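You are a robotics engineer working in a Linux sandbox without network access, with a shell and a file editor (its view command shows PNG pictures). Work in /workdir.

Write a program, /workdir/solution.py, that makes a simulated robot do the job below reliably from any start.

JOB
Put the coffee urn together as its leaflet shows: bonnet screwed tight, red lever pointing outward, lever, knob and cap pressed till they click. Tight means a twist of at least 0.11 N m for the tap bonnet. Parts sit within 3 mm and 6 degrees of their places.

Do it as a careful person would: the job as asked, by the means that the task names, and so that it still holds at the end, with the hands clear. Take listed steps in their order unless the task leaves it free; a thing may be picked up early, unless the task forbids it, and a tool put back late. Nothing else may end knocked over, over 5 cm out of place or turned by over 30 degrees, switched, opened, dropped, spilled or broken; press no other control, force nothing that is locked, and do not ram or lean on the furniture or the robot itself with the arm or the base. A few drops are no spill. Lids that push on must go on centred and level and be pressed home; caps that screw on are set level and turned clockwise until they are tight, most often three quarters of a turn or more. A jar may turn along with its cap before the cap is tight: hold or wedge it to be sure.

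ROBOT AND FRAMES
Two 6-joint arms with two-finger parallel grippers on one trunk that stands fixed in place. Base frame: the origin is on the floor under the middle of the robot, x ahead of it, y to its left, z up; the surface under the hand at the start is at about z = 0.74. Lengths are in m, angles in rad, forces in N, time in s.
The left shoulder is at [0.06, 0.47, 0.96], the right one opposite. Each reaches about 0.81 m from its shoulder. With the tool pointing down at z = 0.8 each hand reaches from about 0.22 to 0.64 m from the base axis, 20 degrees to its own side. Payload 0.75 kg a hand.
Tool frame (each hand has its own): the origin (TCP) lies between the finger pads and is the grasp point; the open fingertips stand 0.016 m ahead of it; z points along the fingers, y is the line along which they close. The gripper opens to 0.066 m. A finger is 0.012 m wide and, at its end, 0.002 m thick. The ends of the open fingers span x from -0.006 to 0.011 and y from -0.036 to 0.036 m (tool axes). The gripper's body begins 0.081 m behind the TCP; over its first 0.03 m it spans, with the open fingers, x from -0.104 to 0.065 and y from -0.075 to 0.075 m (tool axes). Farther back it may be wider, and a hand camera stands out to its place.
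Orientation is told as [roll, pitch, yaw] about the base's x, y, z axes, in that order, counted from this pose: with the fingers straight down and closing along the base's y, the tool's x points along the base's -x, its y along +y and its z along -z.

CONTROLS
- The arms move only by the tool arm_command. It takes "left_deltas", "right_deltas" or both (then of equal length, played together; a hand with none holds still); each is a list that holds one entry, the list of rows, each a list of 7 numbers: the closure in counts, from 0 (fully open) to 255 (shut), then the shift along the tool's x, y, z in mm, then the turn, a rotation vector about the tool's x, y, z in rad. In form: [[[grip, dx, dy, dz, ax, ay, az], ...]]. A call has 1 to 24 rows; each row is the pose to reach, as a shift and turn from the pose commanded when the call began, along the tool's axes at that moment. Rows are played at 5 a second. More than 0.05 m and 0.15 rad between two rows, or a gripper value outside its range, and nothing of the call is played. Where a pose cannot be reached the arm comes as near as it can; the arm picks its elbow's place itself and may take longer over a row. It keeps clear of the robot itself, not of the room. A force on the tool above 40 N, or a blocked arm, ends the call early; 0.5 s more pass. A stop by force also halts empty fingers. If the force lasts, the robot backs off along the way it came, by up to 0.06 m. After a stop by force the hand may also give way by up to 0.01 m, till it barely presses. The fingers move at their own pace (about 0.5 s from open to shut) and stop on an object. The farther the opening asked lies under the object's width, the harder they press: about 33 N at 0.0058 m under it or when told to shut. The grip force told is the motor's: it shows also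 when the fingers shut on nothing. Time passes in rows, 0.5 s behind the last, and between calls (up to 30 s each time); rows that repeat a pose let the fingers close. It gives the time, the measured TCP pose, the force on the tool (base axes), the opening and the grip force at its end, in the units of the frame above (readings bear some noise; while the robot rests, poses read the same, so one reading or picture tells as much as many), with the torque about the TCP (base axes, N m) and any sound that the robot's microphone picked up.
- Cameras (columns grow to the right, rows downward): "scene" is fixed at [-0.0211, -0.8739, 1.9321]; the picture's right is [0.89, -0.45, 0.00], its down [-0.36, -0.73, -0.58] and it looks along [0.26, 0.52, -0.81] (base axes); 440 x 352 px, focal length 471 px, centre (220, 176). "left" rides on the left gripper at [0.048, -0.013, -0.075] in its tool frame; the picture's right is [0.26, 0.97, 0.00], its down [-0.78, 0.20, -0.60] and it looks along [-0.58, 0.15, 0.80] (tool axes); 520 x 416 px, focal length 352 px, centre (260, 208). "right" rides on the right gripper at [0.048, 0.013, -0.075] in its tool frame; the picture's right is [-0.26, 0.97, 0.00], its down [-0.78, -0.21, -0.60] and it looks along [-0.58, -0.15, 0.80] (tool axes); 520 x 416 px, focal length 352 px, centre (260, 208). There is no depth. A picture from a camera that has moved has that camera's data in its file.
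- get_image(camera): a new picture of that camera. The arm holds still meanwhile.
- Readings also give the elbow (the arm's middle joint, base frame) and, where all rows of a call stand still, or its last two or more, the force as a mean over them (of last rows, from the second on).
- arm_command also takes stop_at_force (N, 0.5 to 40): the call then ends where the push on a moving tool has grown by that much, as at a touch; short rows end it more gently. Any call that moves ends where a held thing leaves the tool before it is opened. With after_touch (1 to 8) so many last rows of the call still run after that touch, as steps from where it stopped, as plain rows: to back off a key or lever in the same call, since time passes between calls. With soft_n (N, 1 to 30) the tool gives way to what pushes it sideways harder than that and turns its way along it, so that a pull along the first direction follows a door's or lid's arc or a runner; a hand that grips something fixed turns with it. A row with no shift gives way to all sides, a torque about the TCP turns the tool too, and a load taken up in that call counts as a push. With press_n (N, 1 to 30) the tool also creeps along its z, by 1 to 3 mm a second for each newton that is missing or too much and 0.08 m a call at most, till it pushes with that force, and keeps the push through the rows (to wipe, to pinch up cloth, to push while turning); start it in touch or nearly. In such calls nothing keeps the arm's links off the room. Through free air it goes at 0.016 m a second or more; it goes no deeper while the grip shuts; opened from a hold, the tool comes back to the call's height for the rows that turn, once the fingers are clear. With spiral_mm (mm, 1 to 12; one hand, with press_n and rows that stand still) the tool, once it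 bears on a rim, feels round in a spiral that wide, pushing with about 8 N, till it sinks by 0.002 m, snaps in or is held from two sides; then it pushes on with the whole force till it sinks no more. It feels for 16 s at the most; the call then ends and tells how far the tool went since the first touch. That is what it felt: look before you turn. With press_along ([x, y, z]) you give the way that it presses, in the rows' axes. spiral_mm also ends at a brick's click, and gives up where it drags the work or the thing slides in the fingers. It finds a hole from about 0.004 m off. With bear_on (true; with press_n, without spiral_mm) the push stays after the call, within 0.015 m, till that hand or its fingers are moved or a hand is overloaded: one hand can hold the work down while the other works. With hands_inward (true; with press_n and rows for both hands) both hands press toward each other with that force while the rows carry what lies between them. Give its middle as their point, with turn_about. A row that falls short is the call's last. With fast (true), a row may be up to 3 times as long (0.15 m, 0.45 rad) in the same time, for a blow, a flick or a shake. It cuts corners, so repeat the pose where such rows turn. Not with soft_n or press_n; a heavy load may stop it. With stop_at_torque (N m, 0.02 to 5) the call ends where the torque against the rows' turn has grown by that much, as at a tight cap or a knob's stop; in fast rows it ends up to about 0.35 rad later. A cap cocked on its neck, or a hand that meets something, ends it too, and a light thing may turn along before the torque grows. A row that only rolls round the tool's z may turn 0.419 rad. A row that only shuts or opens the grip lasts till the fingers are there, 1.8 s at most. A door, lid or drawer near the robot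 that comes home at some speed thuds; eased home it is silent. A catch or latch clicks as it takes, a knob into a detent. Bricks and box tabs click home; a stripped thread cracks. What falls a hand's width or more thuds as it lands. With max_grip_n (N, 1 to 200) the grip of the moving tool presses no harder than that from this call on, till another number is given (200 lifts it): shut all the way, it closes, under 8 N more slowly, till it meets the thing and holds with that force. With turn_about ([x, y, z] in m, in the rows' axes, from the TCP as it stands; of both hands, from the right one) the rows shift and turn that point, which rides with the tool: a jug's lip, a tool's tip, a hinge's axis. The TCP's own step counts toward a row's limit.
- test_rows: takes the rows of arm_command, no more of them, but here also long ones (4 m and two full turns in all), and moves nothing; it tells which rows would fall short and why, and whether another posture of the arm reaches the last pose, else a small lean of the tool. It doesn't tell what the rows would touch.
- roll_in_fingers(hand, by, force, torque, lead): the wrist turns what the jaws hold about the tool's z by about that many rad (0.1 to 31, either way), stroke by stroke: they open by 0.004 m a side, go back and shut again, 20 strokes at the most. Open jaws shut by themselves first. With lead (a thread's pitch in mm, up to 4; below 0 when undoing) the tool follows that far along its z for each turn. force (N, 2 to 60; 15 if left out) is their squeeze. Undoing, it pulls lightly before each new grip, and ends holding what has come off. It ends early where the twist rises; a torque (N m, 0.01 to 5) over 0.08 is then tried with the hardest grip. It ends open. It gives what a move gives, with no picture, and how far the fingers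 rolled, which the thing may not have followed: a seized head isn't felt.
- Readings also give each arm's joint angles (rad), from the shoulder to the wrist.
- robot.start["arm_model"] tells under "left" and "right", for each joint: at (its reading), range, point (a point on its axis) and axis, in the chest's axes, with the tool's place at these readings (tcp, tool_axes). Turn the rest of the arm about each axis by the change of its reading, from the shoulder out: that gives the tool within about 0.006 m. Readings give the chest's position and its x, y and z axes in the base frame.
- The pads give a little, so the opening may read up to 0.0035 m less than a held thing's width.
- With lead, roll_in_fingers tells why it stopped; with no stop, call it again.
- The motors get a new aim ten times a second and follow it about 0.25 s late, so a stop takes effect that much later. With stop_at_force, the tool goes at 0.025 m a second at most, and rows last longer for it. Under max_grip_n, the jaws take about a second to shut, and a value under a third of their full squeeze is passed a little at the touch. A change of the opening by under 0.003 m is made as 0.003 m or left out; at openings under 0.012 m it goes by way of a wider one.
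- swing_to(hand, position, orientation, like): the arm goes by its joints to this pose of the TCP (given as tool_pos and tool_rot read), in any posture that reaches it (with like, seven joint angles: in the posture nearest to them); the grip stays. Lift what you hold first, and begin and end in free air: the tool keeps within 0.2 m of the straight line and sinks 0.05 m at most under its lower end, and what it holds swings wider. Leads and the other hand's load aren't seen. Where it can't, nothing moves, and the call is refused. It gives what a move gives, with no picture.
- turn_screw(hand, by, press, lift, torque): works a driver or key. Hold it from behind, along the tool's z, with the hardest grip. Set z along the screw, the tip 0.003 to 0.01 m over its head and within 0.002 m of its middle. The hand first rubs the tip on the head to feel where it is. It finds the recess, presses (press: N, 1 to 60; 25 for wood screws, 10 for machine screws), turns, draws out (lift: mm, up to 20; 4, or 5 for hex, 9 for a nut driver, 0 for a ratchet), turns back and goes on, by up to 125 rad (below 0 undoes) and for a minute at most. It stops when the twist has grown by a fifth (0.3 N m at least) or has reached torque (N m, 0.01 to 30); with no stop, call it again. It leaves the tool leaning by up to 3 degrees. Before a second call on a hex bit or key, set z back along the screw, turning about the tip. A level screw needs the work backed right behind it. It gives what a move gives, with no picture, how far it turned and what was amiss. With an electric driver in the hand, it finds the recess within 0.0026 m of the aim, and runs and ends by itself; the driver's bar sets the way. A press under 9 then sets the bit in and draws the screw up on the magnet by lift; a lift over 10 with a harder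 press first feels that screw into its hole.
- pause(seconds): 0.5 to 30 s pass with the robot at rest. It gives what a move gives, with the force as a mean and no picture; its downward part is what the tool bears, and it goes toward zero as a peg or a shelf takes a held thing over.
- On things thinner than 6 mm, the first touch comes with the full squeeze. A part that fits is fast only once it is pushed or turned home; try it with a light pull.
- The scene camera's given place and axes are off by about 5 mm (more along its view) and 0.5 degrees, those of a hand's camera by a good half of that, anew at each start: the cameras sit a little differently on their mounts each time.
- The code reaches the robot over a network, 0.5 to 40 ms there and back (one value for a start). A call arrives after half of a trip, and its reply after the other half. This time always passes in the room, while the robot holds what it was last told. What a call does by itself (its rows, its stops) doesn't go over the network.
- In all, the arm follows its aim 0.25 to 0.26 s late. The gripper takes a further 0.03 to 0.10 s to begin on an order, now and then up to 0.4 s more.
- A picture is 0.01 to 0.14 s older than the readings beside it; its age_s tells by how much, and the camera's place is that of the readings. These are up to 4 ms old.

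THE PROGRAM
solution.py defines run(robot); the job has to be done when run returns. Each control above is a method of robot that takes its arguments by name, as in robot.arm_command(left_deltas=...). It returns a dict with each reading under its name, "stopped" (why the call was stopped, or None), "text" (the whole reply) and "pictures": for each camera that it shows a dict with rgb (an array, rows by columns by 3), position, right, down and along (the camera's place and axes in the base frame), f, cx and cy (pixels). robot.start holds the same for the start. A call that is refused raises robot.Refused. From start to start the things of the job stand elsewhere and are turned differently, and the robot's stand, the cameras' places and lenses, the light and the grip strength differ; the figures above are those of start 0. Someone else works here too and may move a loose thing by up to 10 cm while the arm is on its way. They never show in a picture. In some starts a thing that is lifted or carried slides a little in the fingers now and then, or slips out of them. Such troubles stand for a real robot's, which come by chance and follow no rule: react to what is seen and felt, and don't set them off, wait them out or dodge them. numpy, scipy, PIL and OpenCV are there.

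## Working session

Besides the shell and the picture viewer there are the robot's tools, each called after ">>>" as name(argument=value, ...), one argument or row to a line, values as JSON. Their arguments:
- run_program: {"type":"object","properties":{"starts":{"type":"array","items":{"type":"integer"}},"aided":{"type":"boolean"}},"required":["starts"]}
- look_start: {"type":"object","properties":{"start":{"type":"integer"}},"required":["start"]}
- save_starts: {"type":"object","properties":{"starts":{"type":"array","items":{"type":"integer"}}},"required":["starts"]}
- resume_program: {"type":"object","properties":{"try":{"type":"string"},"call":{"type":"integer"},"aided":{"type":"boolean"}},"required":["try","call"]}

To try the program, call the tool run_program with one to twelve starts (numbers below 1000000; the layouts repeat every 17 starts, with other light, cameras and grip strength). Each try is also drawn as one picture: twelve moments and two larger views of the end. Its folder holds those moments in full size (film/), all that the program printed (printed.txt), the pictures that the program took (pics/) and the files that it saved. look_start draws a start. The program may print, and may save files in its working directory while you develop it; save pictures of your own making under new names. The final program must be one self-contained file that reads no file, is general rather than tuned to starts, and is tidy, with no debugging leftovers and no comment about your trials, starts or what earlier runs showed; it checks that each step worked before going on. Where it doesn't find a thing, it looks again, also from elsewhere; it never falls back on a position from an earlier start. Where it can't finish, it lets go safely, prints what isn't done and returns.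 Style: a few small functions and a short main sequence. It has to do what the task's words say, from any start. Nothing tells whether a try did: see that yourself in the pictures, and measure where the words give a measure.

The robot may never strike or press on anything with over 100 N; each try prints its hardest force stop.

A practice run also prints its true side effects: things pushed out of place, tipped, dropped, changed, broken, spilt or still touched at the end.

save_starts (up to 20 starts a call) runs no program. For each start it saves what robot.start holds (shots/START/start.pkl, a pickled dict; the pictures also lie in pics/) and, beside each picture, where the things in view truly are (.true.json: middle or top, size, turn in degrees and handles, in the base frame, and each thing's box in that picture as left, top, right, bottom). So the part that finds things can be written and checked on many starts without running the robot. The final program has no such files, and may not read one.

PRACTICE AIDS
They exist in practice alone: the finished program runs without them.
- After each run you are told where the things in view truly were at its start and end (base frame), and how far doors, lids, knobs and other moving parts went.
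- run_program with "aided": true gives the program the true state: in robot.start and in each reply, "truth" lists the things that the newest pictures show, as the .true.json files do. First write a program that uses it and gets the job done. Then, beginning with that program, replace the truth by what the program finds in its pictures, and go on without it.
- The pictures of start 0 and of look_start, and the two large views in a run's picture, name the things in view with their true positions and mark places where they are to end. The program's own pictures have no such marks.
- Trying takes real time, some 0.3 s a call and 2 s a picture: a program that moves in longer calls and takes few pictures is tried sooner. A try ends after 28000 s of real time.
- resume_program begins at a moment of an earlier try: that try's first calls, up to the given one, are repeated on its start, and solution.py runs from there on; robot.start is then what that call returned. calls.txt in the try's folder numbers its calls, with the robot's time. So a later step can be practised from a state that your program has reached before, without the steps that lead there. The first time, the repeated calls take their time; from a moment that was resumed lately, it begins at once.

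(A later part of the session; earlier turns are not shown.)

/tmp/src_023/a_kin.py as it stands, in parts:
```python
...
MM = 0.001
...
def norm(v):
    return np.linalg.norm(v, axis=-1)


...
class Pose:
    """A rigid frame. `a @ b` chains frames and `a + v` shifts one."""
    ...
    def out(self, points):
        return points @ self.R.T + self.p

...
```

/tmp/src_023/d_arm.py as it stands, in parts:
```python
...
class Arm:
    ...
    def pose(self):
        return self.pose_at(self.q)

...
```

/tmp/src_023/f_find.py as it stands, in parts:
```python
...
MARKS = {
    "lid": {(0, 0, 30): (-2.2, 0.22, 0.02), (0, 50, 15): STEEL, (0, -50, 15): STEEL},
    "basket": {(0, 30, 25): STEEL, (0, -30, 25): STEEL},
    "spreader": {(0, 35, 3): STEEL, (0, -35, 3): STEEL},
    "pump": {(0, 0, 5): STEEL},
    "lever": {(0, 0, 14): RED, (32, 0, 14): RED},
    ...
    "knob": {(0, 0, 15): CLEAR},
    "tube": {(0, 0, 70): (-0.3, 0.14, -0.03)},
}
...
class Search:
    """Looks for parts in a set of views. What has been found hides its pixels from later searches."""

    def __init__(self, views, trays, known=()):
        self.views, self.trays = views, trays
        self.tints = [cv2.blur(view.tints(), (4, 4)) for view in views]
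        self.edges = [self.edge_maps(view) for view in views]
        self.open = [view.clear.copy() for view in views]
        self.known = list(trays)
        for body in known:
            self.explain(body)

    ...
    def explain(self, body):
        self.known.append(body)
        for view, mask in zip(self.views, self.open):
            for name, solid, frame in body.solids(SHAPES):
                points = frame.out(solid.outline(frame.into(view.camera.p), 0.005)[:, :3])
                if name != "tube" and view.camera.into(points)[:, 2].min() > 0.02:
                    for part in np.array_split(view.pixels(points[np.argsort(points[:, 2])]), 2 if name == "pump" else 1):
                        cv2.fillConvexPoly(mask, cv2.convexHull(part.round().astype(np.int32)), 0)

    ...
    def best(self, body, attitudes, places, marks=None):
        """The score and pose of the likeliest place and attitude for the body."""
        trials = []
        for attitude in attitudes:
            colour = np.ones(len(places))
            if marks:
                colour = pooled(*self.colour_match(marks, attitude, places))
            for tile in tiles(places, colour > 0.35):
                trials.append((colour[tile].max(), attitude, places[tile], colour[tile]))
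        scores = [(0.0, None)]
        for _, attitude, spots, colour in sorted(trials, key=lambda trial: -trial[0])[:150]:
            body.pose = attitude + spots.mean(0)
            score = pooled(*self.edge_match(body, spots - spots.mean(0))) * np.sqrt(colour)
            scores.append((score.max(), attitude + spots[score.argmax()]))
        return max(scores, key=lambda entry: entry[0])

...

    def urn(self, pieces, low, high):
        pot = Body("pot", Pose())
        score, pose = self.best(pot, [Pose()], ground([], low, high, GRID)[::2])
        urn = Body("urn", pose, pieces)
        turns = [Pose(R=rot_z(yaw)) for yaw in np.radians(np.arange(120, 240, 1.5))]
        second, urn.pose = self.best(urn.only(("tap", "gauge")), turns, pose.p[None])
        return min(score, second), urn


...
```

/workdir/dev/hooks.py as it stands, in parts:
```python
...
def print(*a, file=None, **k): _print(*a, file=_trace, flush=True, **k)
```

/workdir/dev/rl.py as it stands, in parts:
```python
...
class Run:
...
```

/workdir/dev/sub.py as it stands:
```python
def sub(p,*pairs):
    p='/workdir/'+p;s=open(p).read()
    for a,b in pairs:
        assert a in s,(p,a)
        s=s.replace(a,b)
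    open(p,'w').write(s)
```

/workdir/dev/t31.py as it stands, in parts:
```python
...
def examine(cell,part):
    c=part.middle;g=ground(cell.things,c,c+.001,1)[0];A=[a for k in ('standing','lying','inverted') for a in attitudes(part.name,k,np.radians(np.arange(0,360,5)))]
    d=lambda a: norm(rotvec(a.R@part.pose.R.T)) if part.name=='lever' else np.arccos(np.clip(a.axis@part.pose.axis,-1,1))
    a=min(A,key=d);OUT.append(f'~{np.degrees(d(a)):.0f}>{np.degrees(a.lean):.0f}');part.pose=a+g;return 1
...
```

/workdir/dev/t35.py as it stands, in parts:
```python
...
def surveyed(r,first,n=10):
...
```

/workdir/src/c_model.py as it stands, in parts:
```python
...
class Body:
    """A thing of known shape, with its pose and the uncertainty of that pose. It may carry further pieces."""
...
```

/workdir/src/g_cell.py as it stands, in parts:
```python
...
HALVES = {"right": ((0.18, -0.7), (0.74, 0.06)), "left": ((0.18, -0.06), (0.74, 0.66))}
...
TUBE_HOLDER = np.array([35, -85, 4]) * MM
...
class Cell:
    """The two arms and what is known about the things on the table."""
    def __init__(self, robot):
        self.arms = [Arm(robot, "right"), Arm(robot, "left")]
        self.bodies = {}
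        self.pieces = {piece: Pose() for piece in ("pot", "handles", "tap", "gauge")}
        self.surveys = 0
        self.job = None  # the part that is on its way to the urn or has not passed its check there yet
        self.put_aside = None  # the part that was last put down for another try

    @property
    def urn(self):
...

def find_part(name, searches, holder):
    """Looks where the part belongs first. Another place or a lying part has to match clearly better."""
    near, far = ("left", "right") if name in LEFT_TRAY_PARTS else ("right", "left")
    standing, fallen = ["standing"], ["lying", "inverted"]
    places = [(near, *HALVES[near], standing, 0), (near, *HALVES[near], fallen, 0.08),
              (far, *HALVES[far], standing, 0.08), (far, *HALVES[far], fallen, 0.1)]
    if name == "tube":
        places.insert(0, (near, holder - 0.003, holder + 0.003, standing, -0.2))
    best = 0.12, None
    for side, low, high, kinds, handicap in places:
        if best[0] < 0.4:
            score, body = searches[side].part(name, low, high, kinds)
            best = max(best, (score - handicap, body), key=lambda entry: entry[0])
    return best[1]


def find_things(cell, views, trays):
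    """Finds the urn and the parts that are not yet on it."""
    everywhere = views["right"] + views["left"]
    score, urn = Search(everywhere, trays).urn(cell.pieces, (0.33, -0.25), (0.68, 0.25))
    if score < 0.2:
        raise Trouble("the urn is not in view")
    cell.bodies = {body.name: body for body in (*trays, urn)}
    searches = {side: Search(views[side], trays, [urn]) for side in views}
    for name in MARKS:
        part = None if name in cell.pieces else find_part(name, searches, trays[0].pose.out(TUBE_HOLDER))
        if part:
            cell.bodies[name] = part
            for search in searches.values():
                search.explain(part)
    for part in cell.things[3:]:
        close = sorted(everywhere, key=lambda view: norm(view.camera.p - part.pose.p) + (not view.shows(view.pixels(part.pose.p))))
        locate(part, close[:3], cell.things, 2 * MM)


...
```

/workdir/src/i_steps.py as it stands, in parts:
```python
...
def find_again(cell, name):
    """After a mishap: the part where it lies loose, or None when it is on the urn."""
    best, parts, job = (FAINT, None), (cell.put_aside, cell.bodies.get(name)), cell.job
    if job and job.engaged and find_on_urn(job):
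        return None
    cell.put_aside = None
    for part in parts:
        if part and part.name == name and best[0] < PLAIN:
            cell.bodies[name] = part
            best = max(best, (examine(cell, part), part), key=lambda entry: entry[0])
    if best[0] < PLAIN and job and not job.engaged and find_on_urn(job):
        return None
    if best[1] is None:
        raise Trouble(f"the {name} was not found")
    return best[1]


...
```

```bash
cd /workdir/dev; cat > /tmp/e4.py <<'E'
from sub import sub
sub('src/f_find.py',
('''    "tube": {(0, 0, 70): (-0.3, 0.14, -0.03)},''','''    "tube": {(0, 0, height): (-0.3, 0.14, -0.03) for height in (40, 70, 100)},'''),
('''    def __init__(self, views, trays, known=()):
        self.views, self.trays = views, trays
''','''    def __init__(self, views, trays, known=(), doubts=()):
        self.views, self.trays, self.doubts = views, trays, doubts
'''),
('''        self.known = list(trays)
''',''),('''        self.known.append(body)
''',''),
('''[:150]:''','''[:250]:'''),
('''            scores.append((score.max()''','''            score -= 0.05 * sum(norm((spots - place)[:, :2]) < 0.025 for name, place in self.doubts if name == body.name)
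            scores.append((score.max()'''),
('''    def urn(self, pieces''','''    def part_at(self, name, pose):
        body = Body(name, pose)
        shifts = np.mgrid[-4:5, -4:5, :1].reshape(3, -1).T * 2 * MM
        score, body.pose = self.best(body, [pose + -body.middle], body.middle + shifts)
        return score, body

    def urn(self, pieces'''))
sub('src/g_cell.py',
('''        self.put_aside = None  # the part that was last put down for another try
''','''        self.put_aside = None  # the part that was last put down for another try
        self.doubts = []  # names of parts and places at which they have been tried for
'''),
('''def find_part(name, searches, holder):
    """Looks where the part belongs first. Another place or a lying part has to match clearly better."""
''','''def confirm_part(name, searches, poses):
    """The part, if it shows clearly in one of these poses."""
    found = [searches["left" if pose.p[1] > 0 else "right"].part_at(name, pose) for pose in poses]
    return max([(0.36, None), *found], key=lambda entry: entry[0])[1]


def find_part(name, searches):
    """Looks where the part belongs first. Another place or a lying part has to match clearly better."""
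'''),
('''    places = [(near, *HALVES[near], standing, 0), (near, *HALVES[near], fallen, 0.08),
              (far, *HALVES[far], standing, 0.08), (far, *HALVES[far], fallen, 0.1)]
    if name == "tube":
        places.insert(0, (near, holder - 0.003, holder + 0.003, standing, -0.2))
    best = 0.12, None
    for side, low, high, kinds, handicap in places:
        if best[0] < 0.4:
            score, body = searches[side].part(name, low, high, kinds)
''','''    best = 0.12, None
    for side, kinds, handicap in ((near, standing, 0), (near, fallen, 0.06), (far, standing, 0.04), (far, fallen, 0.08)):
        if best[0] < 0.4:
            score, body = searches[side].part(name, *HALVES[side], kinds)
'''),
('''    """Finds the urn and the parts that are not yet on it."""
''','''    """Finds the urn, then the loose parts that are where they are expected, then the others."""
    expected = {name: [cell.bodies[name].pose] if name in cell.bodies else [] for name in MARKS}
    expected["tube"].append(Pose(trays[0].pose.out(TUBE_HOLDER)))
'''),
('''(0.33, -0.25), (0.68, 0.25))''','''(0.33, -0.25), (0.7, 0.25))'''),
('''    searches = {side: Search(views[side], trays, [urn]) for side in views}
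    for name in MARKS:
        part = None if name in cell.pieces else find_part(name, searches, trays[0].pose.out(TUBE_HOLDER))
        if part:
            cell.bodies[name] = part
            for search in searches.values():
                search.explain(part)
''','''    searches = {side: Search(views[side], trays, [urn], cell.doubts) for side in views}
    for everywhere_else, name in itertools.product((False, True), MARKS):
        if name not in cell.pieces and name not in cell.bodies:
            part = find_part(name, searches) if everywhere_else else confirm_part(name, searches, expected[name])
            if part:
                cell.bodies[name] = part
                for search in searches.values():
                    search.explain(part)
'''))
sub('src/i_steps.py',('''            best = max(best, (examine(cell, part), part), key=lambda entry: entry[0])
''','''            cell.doubts.append((name, part.middle))
            best = max(best, (examine(cell, part), part), key=lambda entry: entry[0])
'''))
E
PYTHONPATH=.:$PYTHONPATH python3 /tmp/e4.py; cat > t37.py <<'E'
# whole finder: first survey, then the later one with the first as expectation
from t35 import *
_pa=Search.part_at;OUT=[]
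def part_at(s,n,p):
    r=_pa(s,n,p);OUT.append(f'{n[:3]}{r[0]:.2f}');return r
Search.part_at=part_at
for s,firsts in eval(sys.argv[1]):
    r=Run(f'025_start{s}');cell=Cell.__new__(Cell);cell.pieces={p:Pose() for p in("pot","handles","tap","gauge")};cell.bodies={};cell.doubts=[]
    for first in firsts:
        t0=time.time();views,trays,T=surveyed(r,first);OUT.clear();find_things(cell,views,trays);res=[]
        for n in MARKS:
            b=cell.bodies.get(n)
            if not b: res.append(n+' MISSING')
            elif n not in T: res.append(f'{n[:3]}?{(b.middle*1e3).round()[:2]}l{np.degrees(b.pose.lean):.0f}')
            else: res.append(f"{n[:3]} {norm((b.middle-T[n]['centre'])[:2])*1e3:.0f}"+(f" l{np.degrees(b.pose.lean):.0f}/{T[n]['tilt']}" if b.pose.lean>.3 or T[n]['tilt']>20 else ''))
        print(s,first,' '.join(OUT),'\n   ','|'.join(res),f'{time.time()-t0:.0f}s',flush=True)
E
(python3 t37.py "[(108,[0]),(106,[0,38]),(107,[0,59]),(111,[0])]" > /tmp/m1.txt 2>&1 &); python3 t37.py "[(109,[0,40]),(110,[0,42])]" > /tmp/m2.txt 2>&1; sleep 120; cat /tmp/m1.txt /tmp/m2.txt
```

```text
108 0 tub0.42 
    lid 3|bas 4|spr 3|pum 5|lev 3|sea 5|bon 3|plu 3|cap 5|spr 3|kno 2|tub 3 32s
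106 0 tub0.52 
    lid 1|bas 5|spr 1|pum 4|lev 5|sea 4|bon 4|plu 5|cap 6|spr 6|kno 0|tub 5 36s
106 38 lid0.75 bas0.65 spr0.72 pum0.60 lev0.15 sea0.18 bon0.71 plu0.22 cap0.10 spr0.14 kno0.22 tub0.32 tub0.32 
    lid?[502. 441.]l0|bas?[ 503. -224.]l0|spr?[343. 399.]l6|pum?[ 391. -435.]l1|lev?[379.  72.]l17|sea?[ 328. -251.]l90|bon?[ 298. -437.]l0|plu?[306.  15.]l83|cap?[348. -66.]l0|spr?[310. -10.]l0|kno?[317. 488.]l0|tub?[411. -77.]l90 74s
107 0 tub0.52 
    lid 3|bas 4|spr 2|pum 4|lev 4|sea 4|bon 4|plu 4|cap 4|spr 4|kno 2|tub 4 36s
107 59 lid0.74 bas0.68 spr0.69 pum0.65 lev0.18 sea0.06 bon0.10 plu0.17 cap0.17 spr0.11 kno0.10 tub0.33 tub0.33 
    lid 3|bas 4|spr 3|pum 4|lev 3|sea 3 l90/90|bon 3 l180/180|plu 3 l83/83|cap?[ 344. -140.]l0|spr?[ 359. -125.]l0|kno 344 l0/90|tub 4 l90/90 89s
111 0 tub0.48 
    lid 1|bas 1|spr 1|pum 0|lev 1|sea 0|bon 1|plu 1|cap 1|spr 2|kno 0|tub 1 35s
109 0 tub0.48 
    lid 1|bas 1|spr 1|pum 0|lev 1|sea 0|bon 1|plu 1|cap 0|spr 0|kno 2|tub 1 40s
109 40 lid0.75 bas0.69 spr0.72 pum0.65 lev0.13 sea0.11 bon0.06 plu0.17 cap0.10 spr0.06 kno0.10 tub0.34 tub0.34 
    lid 1|bas 1|spr 1|pum 1|lev 2|sea 1 l90/90|bon 0|plu 2 l83/83|cap 3 l0/87|spr 5 l0/90|kno 2 l0/180|tub 2 l90/90 72s
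110 0 tub0.51 
    lid 1|bas 1|spr 2|pum 1|lev 1|sea 1 l90/90|bon 1|plu 1|cap 1|spr 1|kno 1|tub 1 38s
110 42 lid0.71 bas0.67 spr0.70 pum0.64 lev0.17 sea0.15 bon0.07 plu0.18 cap0.17 spr0.22 kno0.06 tub0.30 tub0.30 
    lid 1|bas 1|spr 1|pum 1|lev 2 l2/180|sea 1 l90/90|bon 1|plu 1 l83/83|cap 4 l0/90|spr 2 l0/90|kno 2 l0/90|tub 1 l90/90 56s
```

```bash
cd /workdir; ls; wc -l src/*.py; ls dev
```

```text
__pycache__
dev
pics
runs
shots
solution.py
src
start0
view
  161 src/a_kin.py
  175 src/b_view.py
  241 src/c_model.py
  137 src/d_arm.py
  327 src/e_plan.py
  123 src/f_find.py
  149 src/g_cell.py
  231 src/h_moves.py
  284 src/i_steps.py
   47 src/j_main.py
 1875 total
ba.py
ba0.pkl
ba1.pkl
ba2.py
base.py
cr.py
crop.py
data.py
dev
drops.py
e1.py
e2.py
e3.py
e4.py
e5.py
e6.py
em.py
fing.py
fing2.py
geo.py
hooks.py
jumps.py
kin.py
lay.py
lens.py
lst.py
m1.py
m2.py
m3.py
mk.sh
mock.py
mv.py
off.py
old_g_skills.txt
ortho.py
ov.py
rl.py
scatter.py
shapes0.py
sheet.py
shp.py
sub.py
sv.py
t10.py
t11.py
t12.py
t13.py
t14.py
t15.py
t16.py
t17.py
t18.py
t19.py
t2.py
t20.py
t21.py
t22.py
t23.py
t24.py
t25.py
t26.py
t27.py
t28.py
t29.py
t3.py
t30.py
t31.py
t32.py
t33.py
t34.py
t35.py
t36.py
t37.py
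t4.py
t5.py
t6.py
t7.py
t8.py
t9.py
t_cal.py
tr.py
upr.py
view
```

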